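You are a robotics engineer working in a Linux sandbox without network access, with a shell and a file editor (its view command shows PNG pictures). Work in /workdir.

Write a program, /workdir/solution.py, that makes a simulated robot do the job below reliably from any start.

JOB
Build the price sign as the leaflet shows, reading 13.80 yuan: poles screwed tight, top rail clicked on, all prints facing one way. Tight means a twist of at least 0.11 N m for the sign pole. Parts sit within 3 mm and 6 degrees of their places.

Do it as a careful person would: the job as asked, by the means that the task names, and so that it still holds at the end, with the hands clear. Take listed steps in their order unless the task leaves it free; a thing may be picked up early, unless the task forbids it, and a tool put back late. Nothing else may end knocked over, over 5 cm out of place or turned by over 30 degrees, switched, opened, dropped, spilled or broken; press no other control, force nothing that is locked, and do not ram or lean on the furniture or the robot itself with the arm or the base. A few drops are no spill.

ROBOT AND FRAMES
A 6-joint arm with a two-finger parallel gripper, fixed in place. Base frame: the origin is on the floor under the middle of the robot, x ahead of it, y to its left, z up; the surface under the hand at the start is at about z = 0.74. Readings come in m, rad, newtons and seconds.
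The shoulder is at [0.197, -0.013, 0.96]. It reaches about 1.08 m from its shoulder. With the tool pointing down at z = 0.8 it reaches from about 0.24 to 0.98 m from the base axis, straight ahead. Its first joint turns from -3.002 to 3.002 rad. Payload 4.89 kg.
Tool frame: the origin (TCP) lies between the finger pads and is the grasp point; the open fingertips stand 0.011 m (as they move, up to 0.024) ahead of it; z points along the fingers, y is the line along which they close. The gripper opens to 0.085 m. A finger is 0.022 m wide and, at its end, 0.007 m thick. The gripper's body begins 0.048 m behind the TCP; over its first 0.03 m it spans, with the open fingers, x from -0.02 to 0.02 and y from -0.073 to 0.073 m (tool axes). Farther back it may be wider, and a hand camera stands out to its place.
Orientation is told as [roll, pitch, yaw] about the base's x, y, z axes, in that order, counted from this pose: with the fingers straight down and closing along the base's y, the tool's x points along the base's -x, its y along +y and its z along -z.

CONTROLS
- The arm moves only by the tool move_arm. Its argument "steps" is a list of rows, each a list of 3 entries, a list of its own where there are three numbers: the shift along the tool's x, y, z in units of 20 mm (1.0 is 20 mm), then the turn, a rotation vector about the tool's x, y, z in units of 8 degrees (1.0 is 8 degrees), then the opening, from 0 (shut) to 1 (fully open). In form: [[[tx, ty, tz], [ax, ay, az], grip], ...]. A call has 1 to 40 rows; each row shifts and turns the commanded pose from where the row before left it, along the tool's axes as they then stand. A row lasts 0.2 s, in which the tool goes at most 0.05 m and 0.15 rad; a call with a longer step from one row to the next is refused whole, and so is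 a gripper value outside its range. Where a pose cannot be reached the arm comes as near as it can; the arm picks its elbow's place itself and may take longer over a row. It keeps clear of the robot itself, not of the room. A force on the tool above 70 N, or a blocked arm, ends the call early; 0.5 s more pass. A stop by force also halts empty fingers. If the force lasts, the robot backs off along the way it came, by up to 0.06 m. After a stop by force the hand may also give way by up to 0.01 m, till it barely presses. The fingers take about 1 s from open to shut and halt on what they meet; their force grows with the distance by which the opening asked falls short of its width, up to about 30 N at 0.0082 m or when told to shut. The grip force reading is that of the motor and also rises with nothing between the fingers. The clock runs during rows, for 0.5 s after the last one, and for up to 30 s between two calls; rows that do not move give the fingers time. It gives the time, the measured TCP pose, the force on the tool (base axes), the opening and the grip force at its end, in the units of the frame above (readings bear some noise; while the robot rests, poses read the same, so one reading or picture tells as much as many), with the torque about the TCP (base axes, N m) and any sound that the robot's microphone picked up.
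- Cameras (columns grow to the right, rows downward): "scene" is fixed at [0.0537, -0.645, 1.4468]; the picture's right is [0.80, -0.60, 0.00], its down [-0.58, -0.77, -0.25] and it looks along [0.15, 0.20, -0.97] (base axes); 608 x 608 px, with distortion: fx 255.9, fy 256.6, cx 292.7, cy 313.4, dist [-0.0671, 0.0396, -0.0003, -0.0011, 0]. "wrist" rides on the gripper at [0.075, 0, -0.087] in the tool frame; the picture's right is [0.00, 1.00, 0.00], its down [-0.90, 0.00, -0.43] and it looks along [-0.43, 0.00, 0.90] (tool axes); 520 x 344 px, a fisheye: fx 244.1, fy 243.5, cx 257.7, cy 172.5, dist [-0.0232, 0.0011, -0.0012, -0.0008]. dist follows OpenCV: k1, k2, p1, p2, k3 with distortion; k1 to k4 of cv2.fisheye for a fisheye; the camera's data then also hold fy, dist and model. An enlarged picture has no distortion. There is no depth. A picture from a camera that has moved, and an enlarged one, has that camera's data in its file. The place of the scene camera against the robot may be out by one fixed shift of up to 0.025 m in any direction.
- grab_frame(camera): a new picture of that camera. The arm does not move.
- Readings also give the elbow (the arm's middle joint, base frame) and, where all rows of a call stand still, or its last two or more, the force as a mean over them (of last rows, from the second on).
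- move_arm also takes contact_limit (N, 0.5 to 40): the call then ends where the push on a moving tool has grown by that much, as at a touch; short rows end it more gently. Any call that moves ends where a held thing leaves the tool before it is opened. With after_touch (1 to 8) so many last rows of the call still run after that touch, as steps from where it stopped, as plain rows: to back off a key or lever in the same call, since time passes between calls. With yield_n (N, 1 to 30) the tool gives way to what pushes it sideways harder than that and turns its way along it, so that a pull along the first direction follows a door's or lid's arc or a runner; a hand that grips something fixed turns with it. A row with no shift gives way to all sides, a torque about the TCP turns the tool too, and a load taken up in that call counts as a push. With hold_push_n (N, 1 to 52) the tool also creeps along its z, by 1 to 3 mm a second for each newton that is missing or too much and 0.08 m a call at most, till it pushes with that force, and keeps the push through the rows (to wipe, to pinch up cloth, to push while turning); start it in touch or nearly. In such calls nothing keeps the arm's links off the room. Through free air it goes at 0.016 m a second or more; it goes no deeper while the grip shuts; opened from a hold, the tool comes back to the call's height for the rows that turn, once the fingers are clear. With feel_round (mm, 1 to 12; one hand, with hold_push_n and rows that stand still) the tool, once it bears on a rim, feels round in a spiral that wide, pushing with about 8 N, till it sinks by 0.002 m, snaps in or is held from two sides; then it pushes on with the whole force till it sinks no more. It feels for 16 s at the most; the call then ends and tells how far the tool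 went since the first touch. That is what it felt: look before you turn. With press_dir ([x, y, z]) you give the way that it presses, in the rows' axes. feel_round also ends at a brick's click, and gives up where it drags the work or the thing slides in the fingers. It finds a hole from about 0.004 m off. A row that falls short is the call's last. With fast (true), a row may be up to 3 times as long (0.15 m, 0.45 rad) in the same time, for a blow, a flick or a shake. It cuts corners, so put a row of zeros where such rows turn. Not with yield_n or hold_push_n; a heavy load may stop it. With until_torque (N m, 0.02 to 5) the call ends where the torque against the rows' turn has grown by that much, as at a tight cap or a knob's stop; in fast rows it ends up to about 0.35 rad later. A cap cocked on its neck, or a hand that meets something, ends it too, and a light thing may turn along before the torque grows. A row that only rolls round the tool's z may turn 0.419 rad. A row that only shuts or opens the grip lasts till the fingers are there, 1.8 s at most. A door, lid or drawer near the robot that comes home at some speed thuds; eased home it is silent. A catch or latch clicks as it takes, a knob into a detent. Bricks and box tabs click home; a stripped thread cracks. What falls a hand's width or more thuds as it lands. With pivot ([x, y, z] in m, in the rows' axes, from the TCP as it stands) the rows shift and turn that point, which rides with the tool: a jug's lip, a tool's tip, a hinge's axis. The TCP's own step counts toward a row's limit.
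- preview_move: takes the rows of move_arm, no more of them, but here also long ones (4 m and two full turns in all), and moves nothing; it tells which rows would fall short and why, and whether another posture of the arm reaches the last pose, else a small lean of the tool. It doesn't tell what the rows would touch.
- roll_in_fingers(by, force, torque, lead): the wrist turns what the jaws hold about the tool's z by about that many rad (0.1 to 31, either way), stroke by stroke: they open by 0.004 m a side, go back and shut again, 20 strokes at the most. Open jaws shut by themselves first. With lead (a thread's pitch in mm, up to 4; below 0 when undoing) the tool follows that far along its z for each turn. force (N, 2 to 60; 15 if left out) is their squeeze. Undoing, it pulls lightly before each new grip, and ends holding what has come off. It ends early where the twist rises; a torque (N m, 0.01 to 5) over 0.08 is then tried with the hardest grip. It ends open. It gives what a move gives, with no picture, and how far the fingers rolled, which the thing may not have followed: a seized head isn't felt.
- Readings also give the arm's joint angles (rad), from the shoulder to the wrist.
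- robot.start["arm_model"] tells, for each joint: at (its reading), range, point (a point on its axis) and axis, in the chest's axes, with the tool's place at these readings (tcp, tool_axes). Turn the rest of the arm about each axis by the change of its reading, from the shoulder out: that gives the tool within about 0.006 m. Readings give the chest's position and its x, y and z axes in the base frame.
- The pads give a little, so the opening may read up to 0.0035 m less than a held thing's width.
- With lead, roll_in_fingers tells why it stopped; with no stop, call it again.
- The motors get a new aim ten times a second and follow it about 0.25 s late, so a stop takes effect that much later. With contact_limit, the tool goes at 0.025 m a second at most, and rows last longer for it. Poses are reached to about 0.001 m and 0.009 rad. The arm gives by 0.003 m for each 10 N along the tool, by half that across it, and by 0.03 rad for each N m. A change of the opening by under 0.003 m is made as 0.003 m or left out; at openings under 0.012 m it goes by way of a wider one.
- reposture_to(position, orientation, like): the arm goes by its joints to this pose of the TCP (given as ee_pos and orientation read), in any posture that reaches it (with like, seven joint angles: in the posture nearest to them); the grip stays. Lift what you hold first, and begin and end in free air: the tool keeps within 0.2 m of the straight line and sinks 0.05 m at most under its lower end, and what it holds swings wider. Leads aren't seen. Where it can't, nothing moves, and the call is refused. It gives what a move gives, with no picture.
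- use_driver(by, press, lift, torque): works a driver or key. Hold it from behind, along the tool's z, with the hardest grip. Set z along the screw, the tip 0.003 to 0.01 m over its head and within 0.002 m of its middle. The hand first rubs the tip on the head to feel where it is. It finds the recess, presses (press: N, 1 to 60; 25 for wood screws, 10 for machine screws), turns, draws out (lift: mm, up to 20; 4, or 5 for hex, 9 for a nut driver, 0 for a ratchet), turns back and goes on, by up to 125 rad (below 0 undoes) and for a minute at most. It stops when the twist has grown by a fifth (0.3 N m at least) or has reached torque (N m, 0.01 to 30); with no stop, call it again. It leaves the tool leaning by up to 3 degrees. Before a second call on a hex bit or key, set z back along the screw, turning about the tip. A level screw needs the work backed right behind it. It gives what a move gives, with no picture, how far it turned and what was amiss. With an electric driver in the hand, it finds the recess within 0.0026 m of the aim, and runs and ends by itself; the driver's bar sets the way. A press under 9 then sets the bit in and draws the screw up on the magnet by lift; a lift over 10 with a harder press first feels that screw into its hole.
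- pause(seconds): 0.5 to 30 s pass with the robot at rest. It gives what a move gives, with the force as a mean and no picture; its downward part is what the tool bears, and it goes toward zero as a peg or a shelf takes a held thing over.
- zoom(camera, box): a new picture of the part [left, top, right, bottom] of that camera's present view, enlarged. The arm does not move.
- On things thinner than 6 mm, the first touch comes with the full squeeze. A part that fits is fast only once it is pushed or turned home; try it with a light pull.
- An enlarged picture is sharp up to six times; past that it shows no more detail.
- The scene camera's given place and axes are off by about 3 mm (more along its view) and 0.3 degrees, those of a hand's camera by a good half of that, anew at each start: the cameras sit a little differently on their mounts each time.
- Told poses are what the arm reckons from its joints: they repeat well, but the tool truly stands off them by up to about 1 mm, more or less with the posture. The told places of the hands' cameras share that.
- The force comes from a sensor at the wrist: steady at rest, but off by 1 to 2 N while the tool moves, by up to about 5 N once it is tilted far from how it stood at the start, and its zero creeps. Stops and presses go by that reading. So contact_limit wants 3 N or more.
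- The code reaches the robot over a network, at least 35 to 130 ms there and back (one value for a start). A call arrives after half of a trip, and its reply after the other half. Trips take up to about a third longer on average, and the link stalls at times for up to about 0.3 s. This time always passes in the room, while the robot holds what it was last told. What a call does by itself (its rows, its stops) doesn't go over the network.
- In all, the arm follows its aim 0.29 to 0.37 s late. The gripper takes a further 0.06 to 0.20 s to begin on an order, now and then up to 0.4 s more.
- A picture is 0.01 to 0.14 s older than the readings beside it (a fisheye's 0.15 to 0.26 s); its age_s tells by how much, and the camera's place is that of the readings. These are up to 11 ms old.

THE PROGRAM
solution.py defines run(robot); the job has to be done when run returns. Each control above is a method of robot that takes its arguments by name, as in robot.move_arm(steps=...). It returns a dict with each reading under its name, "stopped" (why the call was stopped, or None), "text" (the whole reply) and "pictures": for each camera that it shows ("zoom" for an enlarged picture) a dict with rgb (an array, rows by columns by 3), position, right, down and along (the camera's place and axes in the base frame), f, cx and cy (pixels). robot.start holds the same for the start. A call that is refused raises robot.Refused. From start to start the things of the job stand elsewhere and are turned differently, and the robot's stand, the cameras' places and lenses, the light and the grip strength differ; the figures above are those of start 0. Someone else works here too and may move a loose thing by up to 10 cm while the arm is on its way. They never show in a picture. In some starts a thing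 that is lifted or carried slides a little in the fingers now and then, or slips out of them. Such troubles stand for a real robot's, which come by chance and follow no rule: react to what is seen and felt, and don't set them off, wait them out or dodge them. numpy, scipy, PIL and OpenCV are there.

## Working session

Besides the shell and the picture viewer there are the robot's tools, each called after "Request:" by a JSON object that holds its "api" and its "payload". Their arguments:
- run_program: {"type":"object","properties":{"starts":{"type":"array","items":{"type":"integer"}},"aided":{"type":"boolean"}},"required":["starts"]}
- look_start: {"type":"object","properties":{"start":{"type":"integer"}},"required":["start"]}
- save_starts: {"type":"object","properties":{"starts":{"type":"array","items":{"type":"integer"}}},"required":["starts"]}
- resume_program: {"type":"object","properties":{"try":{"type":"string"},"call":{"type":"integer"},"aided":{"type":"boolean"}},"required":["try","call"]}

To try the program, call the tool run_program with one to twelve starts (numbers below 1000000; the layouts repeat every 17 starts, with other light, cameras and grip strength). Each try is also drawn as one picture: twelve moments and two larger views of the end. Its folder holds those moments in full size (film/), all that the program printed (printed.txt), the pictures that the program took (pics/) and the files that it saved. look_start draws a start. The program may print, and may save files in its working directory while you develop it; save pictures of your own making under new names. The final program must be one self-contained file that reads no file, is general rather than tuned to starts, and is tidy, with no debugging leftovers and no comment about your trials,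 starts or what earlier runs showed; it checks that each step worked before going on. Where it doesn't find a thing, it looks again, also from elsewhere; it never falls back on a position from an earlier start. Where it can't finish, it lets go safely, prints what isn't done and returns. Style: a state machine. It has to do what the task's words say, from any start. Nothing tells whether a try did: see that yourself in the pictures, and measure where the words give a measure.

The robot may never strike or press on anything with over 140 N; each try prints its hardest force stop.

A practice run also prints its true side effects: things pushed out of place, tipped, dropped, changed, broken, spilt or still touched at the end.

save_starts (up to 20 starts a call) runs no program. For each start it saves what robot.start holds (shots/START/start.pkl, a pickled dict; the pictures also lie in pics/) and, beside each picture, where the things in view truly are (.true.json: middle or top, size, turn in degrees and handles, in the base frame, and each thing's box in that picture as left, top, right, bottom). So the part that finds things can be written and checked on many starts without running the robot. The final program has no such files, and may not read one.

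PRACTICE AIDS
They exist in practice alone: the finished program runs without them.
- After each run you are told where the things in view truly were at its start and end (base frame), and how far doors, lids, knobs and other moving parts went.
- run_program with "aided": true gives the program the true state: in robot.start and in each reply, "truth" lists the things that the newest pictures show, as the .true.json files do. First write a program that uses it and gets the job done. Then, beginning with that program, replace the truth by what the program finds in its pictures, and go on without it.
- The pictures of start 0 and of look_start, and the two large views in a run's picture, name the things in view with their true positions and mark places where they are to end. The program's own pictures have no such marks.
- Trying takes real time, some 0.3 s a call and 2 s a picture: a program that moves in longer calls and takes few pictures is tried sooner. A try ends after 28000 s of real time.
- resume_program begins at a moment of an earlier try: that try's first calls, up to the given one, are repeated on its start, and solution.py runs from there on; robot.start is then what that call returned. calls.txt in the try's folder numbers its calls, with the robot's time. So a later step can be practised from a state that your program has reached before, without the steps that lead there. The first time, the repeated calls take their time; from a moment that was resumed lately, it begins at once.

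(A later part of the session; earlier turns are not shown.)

```bash
cd /workdir; cat src/i_scene.py src/j_grasps.py
```

```text
# ---------------------------------------------------------------- the things on the table

class Part(Thing):
    """A named thing: on is the part that carries it, home its place in a holder, legend what is printed on it.

    It is absent while it is in the hand or has to be searched for.
    """

    def __init__(self, name, shape, T, on=None):
        super().__init__(shape, T)
        self.name, self.on = name, on
        self.home, self.legend, self.absent = None, None, False

    @property
    def corners(self):
        return apply(self.T, self.shape.corners)

    def rides(self, other):
        return self.on is not None and (self.on is other or self.on.rides(other))


class Place:
    """Where a part is set down: a pose in the axes of a carrier, or in the base frame if there is none.

    The part meets the place's rim at entry (mm) above it, and is in once it has sunk to within rest (mm) of it.
    """

    def __init__(self, carrier, offset, entry=0.0, rest=4.0):
        self.carrier, self.offset, self.entry, self.rest = carrier, offset, entry * MM, rest * MM

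    @property
    def T(self):
        return self.offset if self.carrier is None else self.carrier.T @ self.offset

    def at(self, T):
        """The same place, for the part at another pose."""
        return Place(self.carrier, self.offset @ inv(self.T) @ T, self.entry / MM, self.rest / MM)


def at(*mm):
    return pose(None, np.multiply(mm, MM))


def trusted(fit):
    return fit.share > (0.45 if fit.shape.colour == "grey" else 0.55) and fit.count >= 15


def fit_part(part, guess, views, others, shift=5.0, angle=8.0, reach=6.0):
    """Fit a part from a guess that may be off by so many mm and degrees. Plates are known to lie level."""
    tilt = 0.2 if part.shape in (BASE, STAND, TILE_HOLDER, CARD_HOLDER) else angle
    give = np.array([shift * MM, shift * MM, 0.6 * shift * MM, tilt * DEG, tilt * DEG, angle * DEG])
    return Fit(part.shape, guess, views, give, pose(None, apply(guess, part.shape.middle)), others, reach * MM)


def lowest(shape, T):
    """How far a shape's lowest point is above the table."""
    return float(apply(T, shape.hulls[0])[:, 2].min() - TABLE)


def grounded(shape, T, eye):
    """A pose that was seen from an eye, laid true on the table if it nearly is."""
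    up, middle = T[2, :3], apply(T, shape.middle)
    R = T[:3, :3] @ turn(np.cross(unit(np.where(np.abs(up) < 3 * DEG, 0, up)), up))
    U, ray = pose(R, middle - R @ shape.middle), eye - middle
    return shifted(U, -lowest(shape, U) * ray / ray[2]) if lowest(shape, U) < 4 * MM else T


class Scene:
    """Where everything stands, kept up to date by looking."""

    def __init__(self, arm):
        self.arm, self.eyes = arm, Eyes(arm)
        self.parts, self.table = [], None
        self.inside = np.array([arm.kin.origin, arm.pose[:3, 3]])

    def named(self, name):
        return next(part for part in self.parts if part.name == name)

    def others(self, *but):
        return [part for part in self.parts if part not in but and not part.absent]

    def obstacles(self, *but):
        return Obstacles(self.arm.kin, self.others(*but), self.table.walls)

    def shift(self, part, T):
        """Note a part's new pose; what it carries goes along."""
        for other in self.parts:
            if other.rides(part):
                other.T = T @ inv(part.T) @ other.T
        part.T = T

    def go(self, postures, obstacles=None):
        """Go to the first of the postures to which there is a clear way. False if there is none."""
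        arm, obstacles = self.arm, obstacles or self.obstacles()
        for q in itertools.islice(postures, 12):
            for way in itertools.islice(obstacles.routes(arm.joints, q, max(arm.gap, arm.opening), arm.load), 25):
                legs = arm.blocked(way)
                if not any(leg[0] for leg in legs):
                    arm.travel(way)
                    return True
                if legs[-1][1]:
                    break
        return False

    def bare_spots(self, room, near):
        """Points of the table within easy reach, those with the room asked and close to near first."""
        tree = self.obstacles().tree
        spots = [p for p in self.table.lattice(0.04) if 0.4 < np.linalg.norm((p - self.arm.kin.origin)[:2]) < 0.82]
        return sorted(spots, key=lambda p: 0.1 * np.linalg.norm(p - near) - min(tree.query(p)[0], self.table.depth(p), room))

    # ---- the first look round

    def glance(self):
        """Rise, and see roughly where the table is."""
        arm, views = self.arm, []
        arm.line(shifted(arm.aim, (TABLE + 0.46 - arm.aim[2, 3]) * EZ), 0.04)
        q = arm.joints
        for roll in sorted((-60 * DEG, 0, 60 * DEG), key=lambda a: abs(a - q[5])):
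            arm.travel([np.append(q[:5], roll)])
            views.append(self.eyes.wide())
        self.table = Table(views, self.inside)
        return views

    def overview(self, pitch=0.37, lean=0.0):
        """Pictures of the whole table, from above everything that may stand on it."""
        high = Obstacles(self.arm.kin, [], self.table.walls + [(-EZ, -TABLE - 0.28)])
        ways, views = self.obstacles() if self.parts else high, []
        for centre in self.table.lattice(pitch):
            patch = centre + box_corners((-0.1, -0.1, 0), (0.1, 0.1, 0))
            if self.go(self.eyes.stances(high, patch, 0.52, lean * DEG), ways):
                views.append(self.eyes.close(centre, 0.29))
        return views

    def discover(self, views):
        """Find all the things in pictures of the table, roughly."""
        self.parts, found = [], []
        for name, shape in INVENTORY:
            guesses = Evidence(views, shape.colour, found, self.table).search(shape, *self.table.extent)
            part, kit = Part(name, shape, np.eye(4)), KITS.get(shape, ())
            if shape is LEAFLET:
                guesses = guesses[:1]
            elif kit:
                tones = {s.colour: Evidence(views, s.colour, found, self.table) for _, s, _, _ in kit}
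                guesses = [(U, (filled + np.mean([np.divide(*tones[s.colour].overlap(s, U @ at(*p)))
                                                  for _, s, p, _ in kit])) / 2)
                           for T, filled in guesses for U in (T, flipped(shape, T, EZ))]
            else:
                fits = [(fit_part(part, U, views, found), filled) for T, filled in guesses if filled > 0.15
                        for U in [T] + rivals(shape, T)]
                guesses = [(fit.T, 0.6 * fit.merit + 0.1 * filled) for fit, filled in fits if fit.count > 20]
            part.T, score = max(guesses, key=lambda guess: guess[1], default=(None, 0))
            if score < 0.3:
                raise Trouble(f"the {name} is not to be seen")
            found.append(part)
            for name, s, p, depth in kit:
                found.append(Part(name, s, part.T @ at(*p), part))
                found[-1].home = Place(part, at(*p), depth, 6)
        self.parts = found

    def calibrate(self, views):
        """Correct the camera's place by pictures of the fingers, then the things' places by the views once more."""
        arm = self.arm
        for spot in self.bare_spots(0.2, arm.aim[:3, 3])[:24:8]:
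            if self.go(self.eyes.stances(self.obstacles(), spot[None], 0.2, 25 * DEG)):
                pictures = []
                for gap in (arm.WIDEST, 0.045, 0.012):
                    arm.grip(gap)
                    tip, half = finger_tip(gap), gap / 2 + 0.007
                    pads = box_corners((-0.011, -half, tip - 0.038), (0.011, half, tip))
                    pictures.append(self.eyes.close(apply(arm.aim, pads), 0.005))
                if calibrate(pictures) > 0.6:
                    break
                self.eyes.camera.fix = np.eye(4)
        for part in self.parts:
            if part.on is None and part.shape is not LEAFLET:
                fit = fit_part(part, part.T, views, self.others(part))
                if trusted(fit):
                    self.shift(part, fit.T)

    # ---- finding one part

    def look(self, parts, leans, margin):
        """Pictures of some parts, one for each lean; the first is taken from the printed side of the last part."""
        pts, obstacles, views = np.vstack([part.corners for part in parts]), self.obstacles(), []
        centre, last = (pts.min(0) + pts.max(0)) / 2, parts[-1]
        size = np.linalg.norm(pts - centre, axis=1).max() + margin
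        printed = last.shape in (TILE, CARD, STAR) and abs(last.T[2, 1]) < 0.7 and not last.absent
        for lean in leans:
            side = heading(-last.T[:3, 1]) if printed and not views else None
            aims = np.vstack([last.corners, 2 * centre - last.corners[:1], 2 * centre - last.corners[-1:]])
            for extra in (0, 0.1, 0.25):
                stances = self.eyes.stances(obstacles, aims, 0.17 + 0.9 * size + extra, lean * DEG, views, parts, side)
                if self.go(stances, obstacles):
                    views.append(self.eyes.close(pts, margin))
                    break
            else:
                raise Trouble(f"the {last.name} cannot be looked at")
        return views

    def guesses(self, part, views, lo, hi, loose):
        """Poses at which the views show something like the part, turned as little as may be from its last one."""
        others = [other for other in self.others(part) if not other.rides(part)]
        found = Evidence(views, part.shape.colour, others, self.table).search(part.shape, lo, hi, loose)
        return [min(lookalikes(part.shape, T), key=lambda U: apart(U, part.T)[1]) for T, filled in found if filled > 0.2]

    def settle(self, part, views):
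        """True, with its pose made exact, if the views show the part near where it was believed."""
        others, shape = self.others(part), part.shape
        if part.on is None:
            fit = max((fit_part(part, T, views, others) for T in [part.T] + rivals(shape, part.T)), key=lambda f: f.merit)
        else:
            unmoved, fit = fit_part(part, part.T, views, others, 0.5, 0.5, 2), fit_part(part, part.T, views, others)
            fit = fit if fit.merit > unmoved.merit + 0.05 else unmoved
        if fit.share < (0.6 if shape.colour == "grey" else 0.7):
            poses = self.guesses(part, views, part.corners.min(0) - 0.03, part.corners.max(0) + 0.03, shape in MOVED)
            fits = [fit_part(part, U, views, others) for T in poses[:3] for U in [T] + rivals(shape, T)]
            fit = max([fit] + fits, key=lambda f: f.merit + 0.1 * (f is fit))
        if not trusted(fit):
            return False
        T = fit.T
        if shape in (TILE, CARD):
            legend, T = read(shape, T, views, others)
            if legend and part.legend not in (None, legend):
                return False
            part.legend = part.legend or legend
        if part.on is None and shape in MOVED:
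            T = grounded(shape, T, np.mean([view.pose[:3, 3] for view in views], 0))
        self.shift(part, T)
        return True

    def measure(self, part):
        """Look at a part and its carrier from two sides. Gives those of them that are not where they were believed."""
        parts = [part] if part.on is None else [part.on, part]
        views = self.look(parts, (45, 20), 0.02)
        for thing in parts:
            if not self.settle(thing, views):
                return thing
        for tile in self.parts:
            if tile.shape is TILE and tile.on is parts[0] and tile.legend is None:
                tile.legend, tile.T = read(TILE, tile.T, views, self.others(tile))
        return None

    def locate(self, part):
        """Make a part's pose exact; if it is not where it was believed, look farther and farther round."""
        if not part.absent:
            missing = self.measure(part)
            if missing not in (None, part):
                self.locate(missing)
                missing = self.measure(part)
            if missing is None:
                return
            if part.on is not None and any(other.rides(part) for other in self.parts):
                self.locate(part.on)
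                if self.measure(part) is None:
                    return
        last, part.on = part.T, None
        for attempt in range(3):
            self.shift(part, last)
            part.absent = True
            if attempt == 0:
                views, (lo, hi) = self.look([part], (15, 35, 35), 0.13), part.middle + np.array([[-0.25], [0.25]])
            else:
                views, (lo, hi) = self.overview(0.37, 25 * (attempt - 1)), self.table.extent
            for T in self.guesses(part, views, lo, hi, part.shape in MOVED)[:3]:
                self.shift(part, T)
                part.absent = False
                if self.measure(part) is None:
                    return
        self.shift(part, last)
        part.absent = True
        raise Trouble(f"the {part.name} was not found")


# ---------------------------------------------------------------- where to take hold

class Grasp:
    """A way to hold a shape: the TCP's pose in the shape's axes. Rough grasps only serve to move it elsewhere."""

    def __init__(self, G, width, cost, rough):
        self.G, self.width, self.cost, self.rough = G, width, cost, rough


def grasp_fan(tip, closing, ahead, width, tilts, cost=0.0, rough=False):
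    """Grasps with the fingertips at a point (mm), the fingers leaning from ahead about the closing line."""
    for tilt, side in itertools.product(tilts, (1, -1)):
        z = turn(closing * tilt * DEG) @ ahead
        G = pose(axes(z, side * closing), np.multiply(tip, MM) - z * finger_tip(width * MM))
        yield Grasp(G, width * MM, cost + 0.02 * abs(tilt - tilts[0]), rough)


def edge_grasps(point, closing, thickness, width):
    """Rough grasps by the edges of a plate that lies on either face, the fingers just clear of the table."""
    for up, tilt, side in itertools.product((EY, -EY), (30, -30, 42, -42, 0), (1, -1)):
        z = turn(closing * tilt * DEG) @ -up
        tip = point + up * (6.5 - thickness / 2) + 5.25 * z - 5.75 * np.sign(tilt) * np.cross(z, closing)
        yield Grasp(pose(axes(z, side * closing), tip * MM - z * finger_tip(width * MM)), width * MM, 3, True)


@functools.lru_cache(maxsize=None)
def grasps_of(shape):
    leans, slants = (0, 15, -15, 30, -30, 45, -45), (45, 35, 55, 25, 65)
    fans = []
    if shape is POLE:
        fans += [grasp_fan((0, 0, 38), EY, -EZ, 21.6, (0,))]
        fans += [grasp_fan((-3, 0, z), EY, -EZ, 21.6, (50, 60, 40, 70, 30), 1 + abs(z - 42) / 10)
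                 for z in (42, 32, 52, 62)]
        fans += [grasp_fan((-5, 0, z), EY, EX * -1, 21.6, (0, 20, -20, 40, -40), 3 + abs(z - 36) / 30, True)
                 for z in (36, 24, 48, 12, 60, 4, 68)]
    elif shape is FRAME:
        fans += [grasp_fan((-5.1, 6.55, 30), EY, -EZ, 4.1, leans)]
        fans += [grasp_fan((x, 0.6, 30), EY, -EZ, 16, leans, abs(x) / 25) for x in (20.5, -25.6)]
        fans += [grasp_fan((x, 0.6, 30), EY, -EZ, 16, leans, 3, True) for x in (-66.6, 66.6)]
        for x in (-115, 115):
            fans += [grasp_fan((x, 0, 50), EY, -EZ, 15.8, leans + (60, -60), 5, True)]
            fans += [grasp_fan((x, -2 * s, 67), EX, -EZ, 13.9, np.multiply(slants, -s), 6, True) for s in (-1, 1)]
        fans += [grasp_fan((20.5, 7 * s, 27.8), EZ, s * EY, 55.6, leans[:5], 4, True) for s in (-1, 1)]
    elif shape is TILE:
        fans += [grasp_fan((0, 0, 43), EY, -EZ, 8, leans[:3]), grasp_fan((0, 0, 46), EY, -EZ, 8, leans)]
        fans += [grasp_fan((0, 0, 34), EY, -EZ, 8, (45, -45, 60, -60), 3, True), edge_grasps((0, 0, 36), EX, 8, 36)]
    elif shape is RAIL:
        fans += [grasp_fan((0, 0, 12), EY, -EZ, 12.2, (0,))]
        fans += [grasp_fan((x, 0, 3), EY, -EZ, 22, leans, 2 + abs(x) / 40, True) for x in (0, -50, 50, -100)]
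        fans += [grasp_fan((92, -3 * s, 22), EX, -EZ, 18, np.multiply(slants, -s), 3, True) for s in (-1, 1)]
        fans += [grasp_fan((x, 6 * s, 11.9), EZ, s * EY, 23.8, leans[:5], 2 + abs(x) / 40, True)
                 for x in (0, -50, 45, -90) for s in (-1, 1)]
    elif shape is CARD:
        fans += [grasp_fan((0, 0, 36), EY, -EZ, 4, leans)]
        fans += [grasp_fan((x, 0, 36), EY, -EZ, 4, np.multiply(slants, np.sign(x)), 3, True) for x in (-45, 45)]
        fans += [edge_grasps((x, 0, 30), EZ, 4, 60) for x in (-40, 0, 40)]
    elif shape is STAR:
        fans += [list(grasp_fan((0, 0, 52), EY, -EZ, 4, leans)), edge_grasps((0, 0, 57.8), EX, 5.4, 58)]
        for grasp in fans[0]:  # best with the camera low enough to see the stem
            grasp.cost = 6 * abs(grasp.G[2, 0] + 0.55)

    def clears_the_part(grasp):
        pts = apply(inv(grasp.G), shape.skin)
        blocks = hand_shape(round(grasp.width / MM) + 6).blocks
        return all(box_distance(pts + back * EZ, *blocks) > 0.5 * MM and
                   box_distance(pts + back * EZ, *HAND_CAMERA) > 4 * MM for back in (0, 0.01, 0.025))

    return [g for g in itertools.chain(*fans) if clears_the_part(g)]


def twins(shape, T):
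    """The poses at which a shape stands exactly as it does at T."""
    if shape is POLE and abs(T[2, 2]) < 0.7:
        lying = pose(axes(T[:3, 2], np.cross(T[:3, 2], EZ)), T[:3, 3])
        return [lying @ flat(0, 0, 0, roll * DEG) for roll in (0, 15, -15, 30, -30)]
    count = {POLE: 16, BASE: 2}.get(shape, 1)
    return [T @ flat(0, 0, 0, k * 2 * math.pi / count) for k in range(count)]


class Hold:
    """A grasp at one pose of the part, with the opening that has room there and what speaks against it."""

    BACK = 0.045

    def __init__(self, obstacles, grasp, T, lift):
        self.grasp, self.T, self.cost = grasp, T, None
        tool = T @ grasp.G
        before = shifted(tool, -self.BACK * tool[:3, 2])
        q = obstacles.posture(tool)
        if q is None or tool[2, 2] > -0.25:
            return
        ways = obstacles.straight(before, tool), obstacles.straight(tool, shifted(tool, lift * EZ))
        if None in ways:
            return
        links = min(obstacles.arm(q) for q in (ways[0][0], q, ways[1][-1]))
        if links < 6 * MM or obstacles.hand(tool, grasp.width) < 0.4 * MM:
            return
        for play in (9, 5, 2.5):
            self.opening = min(Arm.WIDEST, grasp.width + 2 * play * MM)
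            room = min(obstacles.hand(between(tool, before, s), self.opening) for s in (0, 0.2, 0.5, 1))
            if room > (2 if play > 5 else 1) * MM:
                qs = np.array(ways[0] + ways[1])
                slack = min(qs[:, 2].min() - 0.3, (obstacles.kin.limits[5, 1] - np.abs(qs[:, 5])).min())
                self.cost = (1.5 * (1 + tool[2, 2]) + (9 - play) / 4 + rise(room, 4 * MM, 0) + rise(links, 0.025, 0)
                             + rise(slack, 0.4, 0) + 0.1 * abs(q[5]) + 0.5 * abs(q[4] - math.pi / 2))
                return


def holds(obstacles, grasps, poses, lift):
    """For each grasp that can be had at one of the poses, the best hold."""
    best = {}
    for grasp, T in itertools.product(grasps, poses):
        hold = Hold(obstacles, grasp, T, lift)
        if hold.cost is not None and (grasp not in best or hold.cost < best[grasp].cost):
            best[grasp] = hold
    return best


def rests(scene, part, obstacles):
    """Places where a part may be set down on its way, to be gripped anew."""
    shape, home, places, spots = part.shape, part.home, [], []
    for spin, roll in itertools.product((0, 180) if home else (), (0, 90, -90) if shape is CARD else (0,)):
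        T = pose(turn(EZ * spin * DEG) @ turn(EY * roll * DEG)) @ pose(p=-shape.middle)
        places.append(home.at(home.T @ shifted(T, -apply(T, shape.corners)[:, 2].min() * EZ)))
    for spot in scene.bare_spots(shape.radius + 0.06, part.middle):
        if len(spots) < 3 and all(np.linalg.norm(spot - other) > 0.12 for other in spots):
            spots.append(spot)
    rolls = {POLE: (90,), FRAME: (0, 96, -96), RAIL: (0, 90, -90), TILE: (0, 90, -90)}.get(shape, (90, -90))
    for spot, roll, k in itertools.product(spots, rolls, range(8)):
        T = pose(scene.table.T[:3, :3] @ turn(EZ * k * math.pi / 4) @ turn(EX * roll * DEG), spot) @ pose(p=-shape.middle)
        T = shifted(T, -lowest(shape, T) * EZ)
        if obstacles.blocks(T, *shape.blocks, table=False) > 0.02 and scene.table.depth(apply(T, shape.corners)).min() > 0.02:
            places.append(Place(None, T))
    return places


def next_leg(scene, part, goal, here, shunned):
    """The hold to take here and the place and hold to go to: the goal, or else the best rest on the way to it."""
    obstacles, grasps = scene.obstacles(part), list(dict.fromkeys([*grasps_of(part.shape), *here]))

    def holds_at(place, choice):
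        return holds(obstacles, choice, twins(part.shape, place.T), place.entry + 0.03)

    def best_leg(start, targets):
        legs = [(rest + g.cost + shunned[g] + (start[g].cost if start[g] else 0) + there[g].cost, start[g], place, there[g])
                for rest, place, there in targets for g in start if g in there]
        return min(legs, key=lambda leg: leg[0], default=None)

    targets, stops = [(0.0, goal, holds_at(goal, [g for g in grasps if not g.rough]))], None
    for _ in range(3):
        leg = best_leg(here, targets)
        if leg is not None:
            return leg[1:]
        stops = stops or [(place, holds_at(place, grasps)) for place in rests(scene, part, obstacles)]
        onward = [(best_leg(there, targets), place, there) for place, there in stops]
        targets = [(leg[0], place, there) for leg, place, there in onward if leg is not None]
    raise Trouble(f"no grip was found that brings the {part.name} to its place")
```

```bash
cd /workdir; cat src/d_vision.py
```

```text
# ---------------------------------------------------------------- pictures

def rise(x, a, b):
    return np.clip((x - a) / (b - a), 0, 1)


def chroma(rgb):
    """Red and blue against green, as logarithms."""
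    log = np.log(rgb + 6.0)
    return log[..., 0] - log[..., 1], log[..., 2] - log[..., 1]


def fill(mask, shape, pixels):
    """Paint a shape into a mask, given the pixels of its hull points."""
    for piece in np.split(np.round(pixels * 8).astype(np.int32), shape.hulls[1]):
        piece = piece[piece[:, 0] > -7e4]
        if len(piece) > 2:
            cv2.fillConvexPoly(mask, cv2.convexHull(piece), 1, cv2.LINE_4, 3)
    return mask


class Camera:
    """What has been learnt about the camera: the correction to its told pose and the table's tint."""

    def __init__(self):
        self.fix = np.eye(4)
        self.tint = np.zeros(2)


class View:
    """One picture with its geometry. hand is the gripper as it stood, for what it hides."""

    def __init__(self, picture, camera):
        self.camera = camera
        self.tool, self.gap, self.hand, self.load = None, None, [], []
        self.rgb = picture["rgb"]
        self.smooth = cv2.GaussianBlur(self.rgb.astype(np.float32), (0, 0), 0.8)
        u, _, vt = np.linalg.svd(np.column_stack([picture[k] for k in ("right", "down", "along")]))
        self.told = pose(u @ vt, picture["position"])
        self.focal = np.array([picture["f"], picture.get("fy", picture["f"])])
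        self.centre = np.array([picture["cx"], picture["cy"]])
        self.fisheye = picture["dist"] if picture.get("model") == "fisheye" else None
        self.size = np.array(self.rgb.shape[1::-1])

    @property
    def pose(self):
        return self.told @ self.camera.fix

    def project(self, pts):
        return self.pixels(apply(inv(self.pose), pts))

    def pixels(self, c):
        """Pixels of points given in the camera's own axes; far outside for what it cannot see."""
        xy = c[..., :2] / np.maximum(c[..., 2:], 1e-6)
        r = np.linalg.norm(xy, axis=-1, keepdims=True) + 1e-9
        if self.fisheye is not None:
            a, k = np.arctan(r), self.fisheye
            xy = xy * a * (1 + k[0] * a ** 2 + k[1] * a ** 4 + k[2] * a ** 6 + k[3] * a ** 8) / r
        limit = 8000 / self.focal[0] if self.fisheye is None else 1.75
        return np.where((c[..., 2:] > 1e-3) & (r < limit), xy * self.focal + self.centre, -1e4)

    def within(self, uv, rim=0):
        return np.all((uv >= rim) & (uv <= self.size - 1 - rim), -1)

    def colours(self, uv):
        uv = np.ascontiguousarray(uv, np.float32)
        return cv2.remap(self.smooth, uv, None, cv2.INTER_LINEAR, borderMode=cv2.BORDER_REPLICATE)

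    def cover(self, things, grow=2):
        """The pixels that these things and the hand take up."""
        mask = np.zeros(self.size[::-1], np.uint8)
        for thing in list(things) + self.hand + self.load:
            fill(mask, thing.shape, self.project(apply(thing.T, thing.shape.hulls[0])))
        return cv2.dilate(mask, np.ones((2 * grow + 1,) * 2, np.uint8))

    def brightness(self):
        """How bright the table is in this picture."""
        rgb = self.smooth[::4, ::4]
        bare = self.likeness(rgb, "table") > 0.8
        return float(np.percentile(rgb[..., 1][bare], 60) if bare.mean() > 0.02 else np.median(rgb[..., 1]))

    def glare(self):
        """How much each pixel outshines the table round it."""
        small = self.smooth[::4, ::4]
        bare = self.bareness(small) * (small[..., 1] < 250) + 1e-3
        table = cv2.GaussianBlur(bare * small[..., 1], (0, 0), 12) / cv2.GaussianBlur(bare, (0, 0), 12)
        return rise(self.smooth[..., 1] / cv2.resize(table, tuple(self.size)), 1.15, 1.3)

    def bareness(self, rgb):
        """How much these pixels look like the table outside deep shadow."""
        return self.likeness(rgb, "table") * rise(rgb[..., 1] / self.brightness, 0.3, 0.55)

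    def likeness(self, rgb, colour):
        """How much these pixels look like a colour, from 0 to 1, judged against the table's tint."""
        red, blue = chroma(rgb)
        red, blue = red - self.camera.tint[0], blue - self.camera.tint[1]
        if colour == "red":
            return rise(red + 0.5 * blue, 0.45, 0.8)
        if colour == "orange":
            return rise(red, 0.52, 0.68) * rise(-blue - 0.6 * red, 0.0, 0.25)
        if colour == "yellow":
            return rise(-blue - 2.2 * red, 0.1, 0.4) * rise(-blue, 0.4, 0.7)
        if colour == "wood":
            return rise(-blue, 0.3, 0.42) * rise(-blue - 2.2 * red, 0.4, 0.1) * rise(red, 0.68, 0.52)
        if colour == "table":
            return rise(np.hypot(red, blue), 0.11, 0.05)
        return rise(red - blue, 0.06, 0.16) * rise(red, 0.36, 0.26) * rise(-blue, 0.5, 0.38)


class Thing:
    """A shape at a pose."""

    def __init__(self, shape, T):
        self.shape, self.T = shape, T

    def cast(self, eye, rays):
        R = self.T[:3, :3]
        return self.shape.cast((eye - self.T[:3, 3]) @ R, rays @ R)

    @property
    def middle(self):
        return apply(self.T, self.shape.middle)


class Edges:
    """The edges of a thing that a view should show, and the search for them in the picture."""

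    OUTLINE, CREASE, RIM = range(3)

    def __init__(self, thing, view, others=()):
        self.view, self.colour, self.shiny = view, thing.shape.colour, thing.shape is POLE
        eye = view.pose[:3, 3]
        sharp, p, t, rim = thing.shape.edges(apply(inv(thing.T), eye))
        w, t = apply(thing.T, sharp), t @ thing.T[:3, :3].T
        dist = np.linalg.norm(w - eye, axis=1)
        ray = (w - eye) / dist[:, None]
        side = np.cross(t, ray)
        size = np.linalg.norm(side, axis=1)
        keep = view.within(view.project(w), 4) & (size > 0.2)
        keep[keep] = thing.cast(eye, ray[keep])[0] > dist[keep] - 2.0 * MM
        p, w, rim, dist, ray, side = (a[keep] for a in (p, w, rim, dist, ray, side / np.maximum(size, 1e-9)[:, None]))
        n = len(p)
        aside = (w + side * (0.8 * MM * np.array([1, -1]))[:, None, None]).reshape(-1, 3) - eye
        aside /= np.linalg.norm(aside, axis=1, keepdims=True)
        depth, normal = thing.cast(eye, aside)
        depth, normal = depth.reshape(2, n), normal.reshape(2, n, 3)
        hit = np.isfinite(depth)
        outline = hit[0] != hit[1]
        jump = np.abs(np.diff(np.where(hit, depth, 0), axis=0))[0] > 6 * MM
        crease = hit[0] & hit[1] & (jump | (np.sum(normal[0] * normal[1], 1) < 0.6))
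        side = side * np.where(hit[0] & ~hit[1], -1.0, 1.0)[:, None]
        keep = outline | crease | rim
        near = w + side * 1.5 * MM - eye
        near /= np.linalg.norm(near, axis=1, keepdims=True)
        for other in list(others) + view.hand + view.load:
            to = other.middle - eye
            if n and np.linalg.norm(to - ray * (ray @ to)[:, None], axis=1).min() < other.shape.radius + 3 * MM:
                behind = other.cast(eye, near)[0]
                keep &= (behind > dist - 0.5 * MM) & (other.cast(eye, ray)[0] > dist - 0.5 * MM)
                if other.shape.colour == self.colour != "grey":
                    keep &= ~(outline & np.isfinite(behind))
        self.local, self.side = p[keep], side[keep]
        self.kind = np.where(rim, self.RIM, np.where(outline, self.OUTLINE, self.CREASE))[keep]

    def trace(self, T, reach, use):
        """Look across some edges, within reach (m). Gives pixels, normals, offsets, slopes and how sure each peak is."""
        view, kind, side = self.view, self.kind[use], self.side[use]
        w = apply(T, self.local[use])
        uv = view.project(w)
        ray = w - view.pose[:3, 3]
        tangent = view.project(w + 0.1 * MM * np.cross(ray / np.linalg.norm(ray, axis=1, keepdims=True), side)) - uv
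        tangent /= np.maximum(np.linalg.norm(tangent, axis=1, keepdims=True), 1e-9)
        normal = tangent[:, ::-1] * (1, -1)
        out = np.sum((view.project(w + MM * side) - uv) * normal, 1)
        normal *= np.where(out < 0, -1, 1)[:, None]
        scale = float(np.median(np.abs(out))) / MM
        span = max(2.0, reach * scale)
        pad = int(np.clip(0.7 * MM * scale, 2, 4))
        s = np.arange(-int(span) - pad - 3, int(span) + pad + 4)
        line = uv[:, None] + s[None, :, None] * normal[:, None]
        wide = float(np.clip(0.6 * MM * scale, 0.7, 3))
        rgb = sum(view.colours(line + k * wide * tangent[:, None]) for k in (-1, 0, 1)) / 3
        change = np.zeros(rgb.shape)
        change[:, 1:-1] = rgb[:, 2:] - rgb[:, :-2]
        slope = contrast = np.linalg.norm(change, axis=2)
        grey = self.colour == "grey"
        like = 1 - view.bareness(rgb) if grey else view.likeness(rgb, self.colour)
        if self.shiny:
            sudden = change - (np.roll(change, 3, 1) + np.roll(change, -3, 1)) / 2
            sharp = np.linalg.norm(sudden, axis=2) * (np.sum(sudden * change, 2) > 0)
            slope, contrast = sharp, sharp * np.minimum(1, sharp / (slope + 1e-6))
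            like = 1 - view.likeness(rgb, "table")
        inner, outer = np.roll(like, pad, 1), np.roll(like, -pad, 1)
        border = np.clip(1.6 * (inner - outer), 0.4 if grey else 0, 1)
        sure = np.clip(contrast / (np.linalg.norm(rgb, axis=2) + 30) / 0.06, 0, 1)
        sure *= np.where((kind == self.OUTLINE)[:, None], border, 1.0 if grey else np.maximum(inner, outer))
        sure *= 0.75 + 0.25 * slope / (slope.max(1, keepdims=True) + 1e-6)
        sure *= (slope >= np.roll(slope, 1, 1)) & (slope > np.roll(slope, -1, 1)) & (np.abs(s) <= span) & view.within(line)
        return uv, normal, s, span, slope, sure

    def search(self, T, reach, creases):
        """Find each edge within reach (m). Gives local points, found pixels, pixel normals, weights, kinds."""
        use = np.ones(len(self.kind), bool) if creases else self.kind == self.OUTLINE
        if not use.any():
            return np.zeros((0, 3)), np.zeros((0, 2)), np.zeros((0, 2)), np.zeros(0), np.zeros(0, int)
        uv, normal, s, span, slope, sure = self.trace(T, reach, use)
        score = sure * np.exp(-0.6 * (s / span) ** 2)
        i, k = np.arange(len(uv)), np.clip(score.argmax(1), 1, len(s) - 2)
        a, b, c = slope[i, k - 1], slope[i, k], slope[i, k + 1]
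        offset = s[k] + np.clip(0.5 * (a - c) / np.minimum(a - 2 * b + c, -1e-6), -0.5, 0.5)
        weight = np.where(score[i, k] > 0.2, sure[i, k], 0) * np.where(self.kind[use] == self.CREASE, 0.3, 1.0)
        return self.local[use], uv + offset[:, None] * normal, normal, weight, self.kind[use]


class PadEdges(Edges):
    """The edges of the two finger pads, in tool axes."""

    def __init__(self, view):
        self.view, self.colour, self.shiny = view, "grey", False
        g, tip = view.gap / 2 / MM, finger_tip(view.gap) / MM
        w, back, thick, skin, r = 11, tip - 37.4, 6.5, 1.5, 5.25
        eye = apply(inv(view.tool), view.pose[:3, 3]) / MM
        out = unit([tip - r - eye[2], 0, eye[0] - w + r]) * r + (w - r, 0, tip - r)
        lines = [((-w, g, back + 2), (-w, g, tip - r - 2), (0, -1, 0), 10, self.OUTLINE),
                 ((r + 1 - w, g, tip), (w - r - 1, g, tip), (0, -1, 1), 6, self.OUTLINE),
                 ((out[0], g + 1, out[2]), (out[0], g + thick - 1, out[2]), (1, 0, 1), 8, self.OUTLINE),
                 ((w, g + thick, tip - 11), (w, g + thick, tip - r - 1), (0, 1, 0), 4, self.OUTLINE),
                 ((-w, g + 0.6, back), (-w, g + skin - 0.6, back), (-1, 0, -1), 5, self.OUTLINE),
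                 ((w, g + skin + 1, back), (w, g + thick - 1, back), (1, 0, -1), 8, self.CREASE),
                 ((w, g + skin, back + 2), (w, g + skin, tip - r - 2), (0, 1, 0), 12, self.CREASE),
                 ((w, g + thick, back + 2), (w, g + thick, tip - 16), (0, 1, 0), 8, self.CREASE)]
        rows = [(p * flip * MM, unit(np.subtract(b, a)) * flip, np.multiply(n, flip), kind)
                for flip in ((1, 1, 1), (1, -1, 1)) for a, b, n, count, kind in lines
                for p in np.linspace(a, b, count)]
        self.local, along, outward, self.kind = map(np.array, zip(*rows))
        side = np.cross(along, self.local - eye * MM)
        side *= (np.sign(np.sum(side * outward, 1)) / np.linalg.norm(side, axis=1))[:, None]
        self.side = side @ view.tool[:3, :3].T


def calibrate(views):
    """Correct the camera's told pose from pictures of the fingers. Gives the share of their outline that fits."""
    camera, prior = views[0].camera, np.diag(np.repeat((1.7 * MM, 0.003), 3) ** -2)
    for reach in np.array((5, 5, 3, 2, 1.2, 0.7, 0.5, 0.5)) * MM:
        matches = [PadEdges(v).search(v.tool, reach, reach < MM) for v in views]
        for _ in range(4):
            H, g, good = prior, -prior @ untwist(camera.fix), []
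            for view, match in zip(views, matches):
                r, _, J, scale = residuals(view, view.tool, match)
                w = edge_weights(r, scale, np.sqrt(match[3]), reach) * (4 if reach < MM else 1)
                H, g = H + (J.T * w) @ J, g + (J.T * w) @ r
                good += list(((match[3] > 0) & (np.abs(r) < 0.3 * MM))[match[4] == Edges.OUTLINE])
            camera.fix = camera.fix @ twist(np.linalg.solve(H, g))
    return float(np.mean(good))


def residuals(view, T, match):
    """Misfit of matched edges in m, with its derivatives for a twist of the thing and one of the camera."""
    p, found, normal = match[:3]
    to_cam = inv(view.pose) @ T
    c = apply(to_cam, p)
    uv = view.pixels(c)
    grad = np.stack([np.sum((view.pixels(c + 1e-5 * e) - uv) * normal, 1) / 1e-5 for e in np.eye(3)], 1)
    scale = np.maximum(np.linalg.norm(grad, axis=1), 1e-6)
    grad /= scale[:, None]
    local = grad @ to_cam[:3, :3]
    return (np.sum((found - uv) * normal, 1) / scale, np.hstack([local, np.cross(p, local)]),
            -np.hstack([grad, np.cross(c, grad)]), scale)


def twist(x):
    return pose(turn(x[3:]), x[:3])


def untwist(T):
    return np.concatenate([T[:3, 3], turn_vector(T[:3, :3])])


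class Fit:
    """The pose at which a shape's edges agree best with some views, and how well they do.

    give is the expected error of the guess, as three shifts and three turns in the axes of the pose about.
    """

    def __init__(self, shape, guess, views, give, about=None, others=(), reach=6 * MM):
        self.shape, self.T, self.views, self.guess = shape, guess, views, guess
        frame = np.eye(4) if about is None else inv(about) @ guess
        R, p = frame[:3, :3], frame[:3, 3]
        change = np.block([[R, np.cross(p, R.T).T], [np.zeros((3, 3)), R]])
        self.prior = change.T @ np.diag(np.array(give, float) ** -2) @ change
        for reach in (reach, 0.5 * reach):
            self._scan([Edges(Thing(shape, self.T), view, others) for view in views], reach)
        for reach in (1.4 * MM, 0.9 * MM, 0.9 * MM):
            self.matches = [Edges(Thing(shape, self.T), view, others).search(self.T, reach, True) for view in views]
            for _ in range(4):
                self._improve(reach)
        outline, agree, creases = [], [], []
        for view, match in zip(views, self.matches):
            r, _, _, scale = residuals(view, self.T, match)
            near = (match[3] > 0) & (np.abs(r) < 0.45 * MM + 0.8 / scale)
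            outline.append(np.sum(match[4] == Edges.OUTLINE))
            agree.append(np.sum(near[match[4] == Edges.OUTLINE]))
            creases += list(near[match[4] != Edges.OUTLINE])
        self.count, self.expected = int(sum(agree)), int(sum(outline))
        self.share = self.count / max(self.expected, 1)
        self.shares = [a / max(n, 1) for a, n in zip(agree, outline)]
        self.merit = self.share + 0.5 * sum(creases) / max(len(creases), 1)

    def _scan(self, edges, reach):
        """Move to the pose within reach at which the edges best meet peaks, by ever finer random trials.

        Edges that tell what few others tell count for more, and a pose that sinks into the table for less.
        """
        traces = []
        for seen in edges:
            use = np.arange(len(seen.kind))[::len(seen.kind) // 200 + 1]
            if len(use):
                uv, normal, _, _, _, sure = seen.trace(self.T, reach, use)
                _, J, _, scale = residuals(seen.view, self.T, (seen.local[use], uv, normal))
                sure = sure * np.where(seen.kind[use] == Edges.CREASE, 0.3, 1.0)[:, None]
                traces.append((J, scale, np.pad(sure, ((0, 0), (40, 40)))))
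        if not traces:
            return
        J = np.vstack([trace[0] for trace in traces])
        rarity = np.linalg.inv(J.T @ J / len(J) / MM ** 2 + self.prior)
        shares = [np.sum(Jv @ rarity * Jv, 1) for Jv, _, _ in traces]
        hull, up = self.shape.hulls[0], self.T[2, :3]
        lifts, above = np.hstack([np.tile(up, (len(hull), 1)), np.cross(hull, up)]), apply(self.T, hull)[:, 2] - TABLE
        rng, off, best = np.random.default_rng(0), untwist(inv(self.guess) @ self.T), np.zeros((1, 6))
        for step, blur in np.array([(0.45, 0.25), (0.2, 0.16), (0.1, 0.1), (0.05, 0.07), (0.03, 0.05)]) * reach:
            spread = np.linalg.inv(self.prior * (0.45 * reach / step) ** 2 + J.T @ J / len(J) / step ** 2)
            steps = rng.normal(size=(1200, 6)) @ np.linalg.cholesky(spread).T
            trials = np.vstack([best, best[rng.integers(len(best), size=len(steps))] + steps])
            score = 0.05 * np.minimum((trials @ lifts.T + above).min(1) / MM + 1.5, 0)
            score -= 0.004 * np.sum((trials + off) @ self.prior * (trials + off), 1)
            for (Jv, scale, sure), share in zip(traces, shares):
                width = 0.7 + blur * np.median(scale)
                near = np.max([np.roll(sure, k, 1) * math.exp(-0.5 * (k / width) ** 2)
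                               for k in range(-int(2 * width), int(2 * width) + 1)], 0)
                column = np.rint(Jv @ trials.T * scale[:, None]).astype(int) + near.shape[1] // 2
                score += share @ np.take_along_axis(near, np.clip(column, 0, near.shape[1] - 1), 1) / sum(map(sum, shares))
            best = trials[np.argsort(-score)[:40]]
        self.T = self.T @ twist(best[0])

    def _improve(self, reach):
        H, g = self.prior, -self.prior @ untwist(inv(self.guess) @ self.T)
        for view, match in zip(self.views, self.matches):
            r, J, _, scale = residuals(view, self.T, match)
            w = edge_weights(r, scale, match[3], reach)
            H, g = H + (J.T * w) @ J, g + (J.T * w) @ r
        self.T = self.T @ twist(np.linalg.solve(H, g))


def edge_weights(r, scale, weight, reach):
    noise = 0.25 * MM + 0.5 / scale
    return weight / noise ** 2 / (1 + (r / (0.25 * reach + 0.3 / scale)) ** 2) ** 2
```

```bash
cd /workdir; cat src/e_world.py src/f_arm.py src/g_eyes.py
```

```text
# ---------------------------------------------------------------- what stands where, and paths round it

def box_distance(pts, lo, hi):
    """Least distance from the points to the boxes; below zero inside."""
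    d = np.maximum(lo[None] - pts[:, None], pts[:, None] - hi[None])
    return float((np.sqrt(np.sum(np.maximum(d, 0) ** 2, 2)) + np.minimum(d.max(2), 0)).min())


def segment_distance(pts, a, b):
    s = np.clip((pts - a) @ (b - a) / ((b - a) @ (b - a)), 0, 1)
    return float(np.linalg.norm(pts - a - s[:, None] * (b - a), axis=1).min())


def hidden(eye, pts, things, by=4 * MM):
    """Which of the points the things hide from an eye."""
    rays = pts - eye
    dist = np.linalg.norm(rays, axis=1)
    rays /= dist[:, None]
    hit = np.zeros(len(pts), bool)
    for thing in things:
        to = thing.middle - eye
        if np.linalg.norm(to - rays * (rays @ to)[:, None], axis=1).min() < thing.shape.radius:
            hit |= thing.cast(eye, rays)[0] < dist - by
    return hit


class Obstacles:
    """A snapshot of the things, the table and the walls, for asking how much room the arm has."""

    FAR = 0.04

    def __init__(self, kin, things, walls):
        self.kin, self.things, self.walls = kin, things, walls
        pts = np.vstack([apply(t.T, t.shape.skin) for t in things] + [np.zeros((1, 3))])
        self.pts, self.tree = pts, cKDTree(pts)

    def near(self, centre, radius):
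        return self.pts[self.tree.query_ball_point(centre, radius + self.FAR)]

    def bounds(self, pts, radius=0.0, table=True):
        room = pts[:, 2].min() - TABLE if table else self.FAR + radius
        for normal, offset in self.walls:
            room = min(room, offset - (pts @ normal).max())
        return room - radius

    def blocks(self, T, lo, hi, table=True):
        """Room round boxes that stand at a pose."""
        room = min(self.FAR, self.bounds(apply(T, box_corners(lo, hi)), table=table))
        a, b = lo.min(0), hi.max(0)
        pts = apply(inv(T), self.near(apply(T, (a + b) / 2), np.linalg.norm(b - a) / 2))
        pts = pts[np.all((pts > a - room) & (pts < b + room), 1)] if room > 0 else pts[:0]
        return min(room, box_distance(pts, lo, hi)) if len(pts) else room

    def arm(self, q):
        """Room round the links and the camera."""
        elbow, first, second, third, T = self.kin.chain(q)
        z, link, left = T[:3, 2], unit(third - second), unit(second - first)
        room = self.blocks(T, *HAND_CAMERA)
        for a, b, r in ((third + 0.1 * z, third - 0.02 * z, 0.042), (third, second - 0.025 * link, 0.043),
                        (second, first - 0.025 * left, 0.045), (first, elbow, 0.046)):
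            room = min(room, self.bounds(np.array([a, b]), r))
            pts = self.near((a + b) / 2, np.linalg.norm(b - a) / 2 + r)
            if len(pts):
                room = min(room, segment_distance(pts, a, b) - r)
        return room

    def hand(self, T, gap):
        return self.blocks(T, *hand_shape(round(gap / MM)).blocks)

    def room(self, q, gap, load=None):
        """Room round arm, hand and load; load is a thing whose pose is given in tool axes."""
        T = self.kin.tool(q)
        room = min(self.arm(q), self.hand(T, gap))
        return room if load is None else min(room, self.blocks(T @ load.T, *load.shape.blocks))

    def posture(self, T, slack=0.0):
        """Joint angles for a pose that the arm takes with ease, else None."""
        q = self.kin.joints(T)
        if q is None or q[2] < 0.3 + 2 * slack or not 0.4 + slack < q[4] < 2.52 - slack:
            return None
        if np.any(q < self.kin.limits[:, 0] + 0.06 + slack) or np.any(q > self.kin.limits[:, 1] - 0.06 - slack):
            return None
        return q if q[2] < 2.7 and -0.2 < q[3] < 4.4 else None

    def straight(self, A, B, slack=0.0):
        """Postures along a straight move, or None if the arm cannot follow it."""
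        d, a = apart(A, B)
        n = int(max(d / 0.03, a / 0.25)) + 1
        qs = [self.posture(between(A, B, i / n), slack) for i in range(n + 1)]
        if any(q is None for q in qs) or np.abs(np.diff(qs, axis=0)).max() > 0.8:
            return None
        return qs

    def routes(self, start, goal, gap, load=None):
        """Lists of postures from start to goal, between which the joints may turn evenly without meeting anything."""
        ends = [self.room(q, gap, load) for q in (start, goal)]
        tools = [self.kin.tool(q) for q in (start, goal)]

        def raised(k, up, back):
            T = tools[k]
            inward = -unit((T[:3, 3] - self.kin.origin) * (1, 1, 0))
            q = self.posture(shifted(T, up * EZ + back * inward))
            return q if q is not None and abs(q[5] - (start, goal)[k][5]) < 1.5 else None

        def clear(a, b, margin):
            d, angle = apart(self.kin.tool(a), self.kin.tool(b))
            n = int(max(d / 0.02, np.abs(b - a).max() / 0.12)) + 1
            for i in sorted(range(1, n + 1), key=lambda i: -(i & -i)):
                q = a + (b - a) * i / n
                T = self.kin.tool(q)
                need = margin
                for k in (0, 1):
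                    d, angle = apart(T, tools[k])
                    need = min(need, ends[k] - MM + 0.2 * (d + 0.1 * angle))
                if self.room(q, gap, load) < need:
                    return False
            return True

        lifts = [(0, 0), (0.04, 0), (0.04, 0.04), (0.09, 0), (0.09, 0.06), (0.04, -0.12), (0.15, 0.05), (0.15, 0.14),
                 (0.09, -0.22), (0.22, 0.12), (0.22, 0.25), (0.3, 0.3)]
        for margin in (0.03, 0.012):
            if clear(start, goal, margin):
                yield [goal]
            ways = [[], []]
            for k, q in enumerate((start, goal)):
                for up, back in lifts:
                    via = q if up == 0 else raised(k, up, back)
                    if via is not None and (up == 0 or clear(q, via, margin)):
                        ways[k].append((up + abs(back), via))
            for (m, a), (n, b) in sorted(itertools.product(*ways), key=lambda w: w[0][0] + w[1][0]):
                if m + n > 0 and clear(a, b, margin):
                    yield [a, b, goal]


# ---------------------------------------------------------------- the arm

class Trouble(Exception):
    """A step did not go as planned."""


class Arm:
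    """The robot's moves, given as tool poses in the base frame. load is the held thing, posed in tool axes."""

    WIDEST = 0.085

    def __init__(self, robot):
        self.robot = robot
        self.kin = Kinematics(robot.start)
        self.reading = robot.start
        self.aim = self.pose
        self.opening = min(self.WIDEST, self.gap)
        self.settled, self.clicked = True, False
        self.load = None

    @property
    def pose(self):
        R = Rotation.from_euler("xyz", self.reading["orientation"]).as_matrix() @ DOWN
        return pose(R, self.reading["ee_pos"])

    @property
    def joints(self):
        q = self.kin.joints(self.aim)
        return np.array(self.reading["joint angles"])[[0, 1, 3, 4, 5, 6]] if q is None else q

    @property
    def gap(self):
        return self.reading["finger_gap"]

    @property
    def force(self):
        return np.array(self.reading["ft_force"])

    def _heed(self, reading):
        self.reading, self.settled = reading, False
        self.clicked |= re.search("heard:.*(snap|click)", reading["text"]) is not None
        if "left the tool" in (reading["stopped"] or ""):
            self.aim = self.pose
            raise Trouble("the part slipped out of the fingers")

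    def _rows(self, path):
        steps = [inv(A) @ B for A, B in zip([self.aim] + path, path)]
        return [[(step[:3, 3] / 0.02).tolist(), (turn_vector(step[:3, :3]) / (8 * DEG)).tolist(),
                 self.opening / self.WIDEST] for step in steps]

    def blocked(self, postures):
        """For each leg of a way through postures, whether the robot itself is in the way: (anywhere, at its end)."""
        qs, n = [self.joints] + list(postures), min(20, 39 // len(postures))
        path = [self.kin.tool(a + (b - a) * (i + 1) / n) for a, b in zip(qs, qs[1:]) for i in range(n)]
        try:
            text = self.robot.preview_move(steps=self._rows(path))["text"]
        except self.robot.Refused:
            return [(True, False)] * len(postures)
        short = [int(row) - 1 for row in re.findall(r"\d+", text.split("(")[0])]
        return [(any(row // n == leg for row in short), (leg + 1) * n - 1 in short) for leg in range(len(postures))]

    def follow(self, path, **options):
        """Go through the poses, one row each. False if the arm was stopped or fell short."""
        for first in range(0, len(path), 40):
            piece = path[first:first + 40]
            rows, self.aim = self._rows(piece), piece[-1]
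            self._heed(self.robot.move_arm(steps=rows, **options))
            if self.reading["stopped"] or "out of reach" in self.reading["text"] or apart(self.aim, self.pose)[0] > 0.012:
                self.aim = self.pose
                return False
        return True

    def line(self, T, step=0.02, **options):
        A, (d, a) = self.aim, apart(self.aim, T)
        n = int(max(d / step, a / 0.1)) + 1
        if self.follow([between(A, T, (i + 1) / n) for i in range(n)], **options):
            return True
        if "on the row's line" in self.reading["text"]:
            self.aim = between(A, T, (self.pose - A)[:3, 3] @ (T - A)[:3, 3] / d ** 2)
        return False

    def move(self, T, step=0.02):
        """A straight move that must get through."""
        if not self.line(T, step):
            raise Trouble("the arm was stopped on its way")

    def travel(self, postures):
        """Go through postures, turning the joints evenly and easing in and out."""
        qs = [self.joints] + list(postures)
        fine = [qs[0]] + [a + (b - a) * i / 30 for a, b in zip(qs, qs[1:]) for i in range(1, 31)]
        tools = [self.kin.tool(q) for q in fine]
        steps = [apart(A, B) for A, B in zip(tools, tools[1:])]
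        speed = 1.0 if self.load is None else 0.7
        length = np.cumsum([0] + [max(d / 0.042, a / 0.13) / speed + 1e-9 for d, a in steps])
        n = int(length[-1]) + 4
        pace = np.minimum(1, np.minimum(np.arange(1, n + 1), np.arange(n, 0, -1)) / 3)
        marks = np.cumsum(pace) / pace.sum() * length[-1]
        path = np.column_stack([np.interp(marks, length, column) for column in np.array(fine).T])
        if not self.follow([self.kin.tool(q) for q in path]):
            raise Trouble("the arm was stopped on its way")

    def grip(self, opening):
        self.opening = float(np.clip(opening, 0, self.WIDEST))
        self.follow([self.aim] * 2)

    def press(self, force, rows=5, **options):
        """Push straight down with a force, and ease off again."""
        down = (-self.aim[2, :3]).tolist()
        self.follow([self.aim] * rows, hold_push_n=force, press_dir=down, **options)
        self.follow([self.aim] * rows, hold_push_n=2, press_dir=down)
        self.aim = self.pose

    def screw(self, torque):
        """Screw in what stands between the fingers. True once the twist has risen to the torque."""
        self._heed(self.robot.roll_in_fingers(by=25, force=15, torque=torque, lead=1.25))
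        self.aim, self.opening = self.pose, self.gap
        return "rose to the torque" in self.reading["text"]

    def unscrew(self):
        self._heed(self.robot.roll_in_fingers(by=-5, force=30, torque=0.5, lead=-1.25))
        self.aim, self.opening = self.pose, self.gap

    def settle(self):
        if not self.settled:
            self._heed(self.robot.pause(seconds=0.5))
            self.settled = True


# ---------------------------------------------------------------- looking

class Eyes:
    """The wrist camera, and the choice of places from which it looks."""

    def __init__(self, arm):
        self.arm, self.robot = arm, arm.robot
        self.camera = Camera()
        self.lens = View(self.robot.start["pictures"]["wrist"], self.camera)
        self.mounts = []
        self.mount = inv(arm.pose) @ self.lens.told

    def _view(self, picture):
        view = View(picture, self.camera)
        if len(self.mounts) < 8:
            self.mounts.append(inv(self.arm.pose) @ view.told)
            self.mount = between(self.mount, self.mounts[-1], 1 / len(self.mounts))
        view.tool, view.gap = view.told @ inv(self.mount), self.arm.gap
        self.arm.aim = between(self.arm.aim, view.tool, 0.6)
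        view.hand = [Thing(hand_shape(round(view.gap / MM)), view.tool)]
        if self.arm.load is not None:
            view.load = [Thing(self.arm.load.shape, view.tool @ self.arm.load.T)]
        return view

    def wide(self):
        self.arm.settle()
        return self._view(self.robot.grab_frame(camera="wrist")["pictures"]["wrist"])

    def close(self, pts, margin=0.01):
        """An enlarged picture of the space round some points."""
        self.arm.settle()
        pts = (np.atleast_2d(pts)[:, None] + margin * np.vstack([np.eye(3), -np.eye(3)])).reshape(-1, 3)
        c = apply(inv(self.arm.pose @ self.mount), pts)
        c[:, 2] = np.maximum(c[:, 2], 0.6 * np.linalg.norm(c[:, :2], axis=1))
        uv = np.clip(self.lens.pixels(c), 0, self.lens.size)
        lo = np.minimum(np.floor(uv.min(0)), self.lens.size - 20)
        hi = np.maximum(np.ceil(uv.max(0)), lo + 20)
        return self._view(self.robot.zoom(camera="wrist", box=[int(v) for v in (*lo, *hi)])["pictures"]["zoom"])

    def stances(self, obstacles, pts, distance, lean, unlike=(), but=(), side=None):
        """Postures from which the wrist camera sees the points, best first.

        lean is the wanted angle from the vertical and side, if given, the wanted heading from the points.
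        """
        centre = (pts.min(0) + pts.max(0)) / 2
        now = self.arm.joints
        sight = pose(turn(EY * -14 * DEG), self.mount[:3, 3])
        found = []
        for tilt, count in ((0, 1), (18, 6), (33, 10), (47, 12), (60, 12)):
            for az in np.arange(count) * 2 * math.pi / count:
                out = level(az) * math.sin(tilt * DEG) + EZ * math.cos(tilt * DEG)
                cost = abs(tilt * DEG - lean) * 4
                if side is not None:
                    cost += 3 * abs(wrap(az - side)) if tilt else 6
                for view in unlike:
                    cost += 5 * math.exp(-np.linalg.norm(unit(view.pose[:3, 3] - centre) - out) / 0.35)
                for spin in np.arange(8) * math.pi / 4:
                    T = pose(axes(-out, level(az + spin)), centre + out * distance) @ inv(sight)
                    q = obstacles.posture(T, 0.1)
                    if q is not None:
                        same = sum(math.exp(-apart(T, view.tool)[1] / 0.7) for view in unlike)
                        found.append((cost + 2 * same + 0.45 * np.abs(q - now) @ (2, 1, 1, 1, 1, 0.6), out, q))
        heap = [(cost, i, False) for i, (cost, _, _) in enumerate(found)]
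        heapq.heapify(heap)
        while heap:
            cost, i, checked = heapq.heappop(heap)
            _, out, q = found[i]
            if checked:
                yield q
            elif obstacles.room(q, self.arm.gap, self.arm.load) > 0.03:
                screens = [thing for thing in obstacles.things if thing not in but]
                heapq.heappush(heap, (cost + 12 * hidden(centre + out * distance, pts, screens).mean(), i, True))
```

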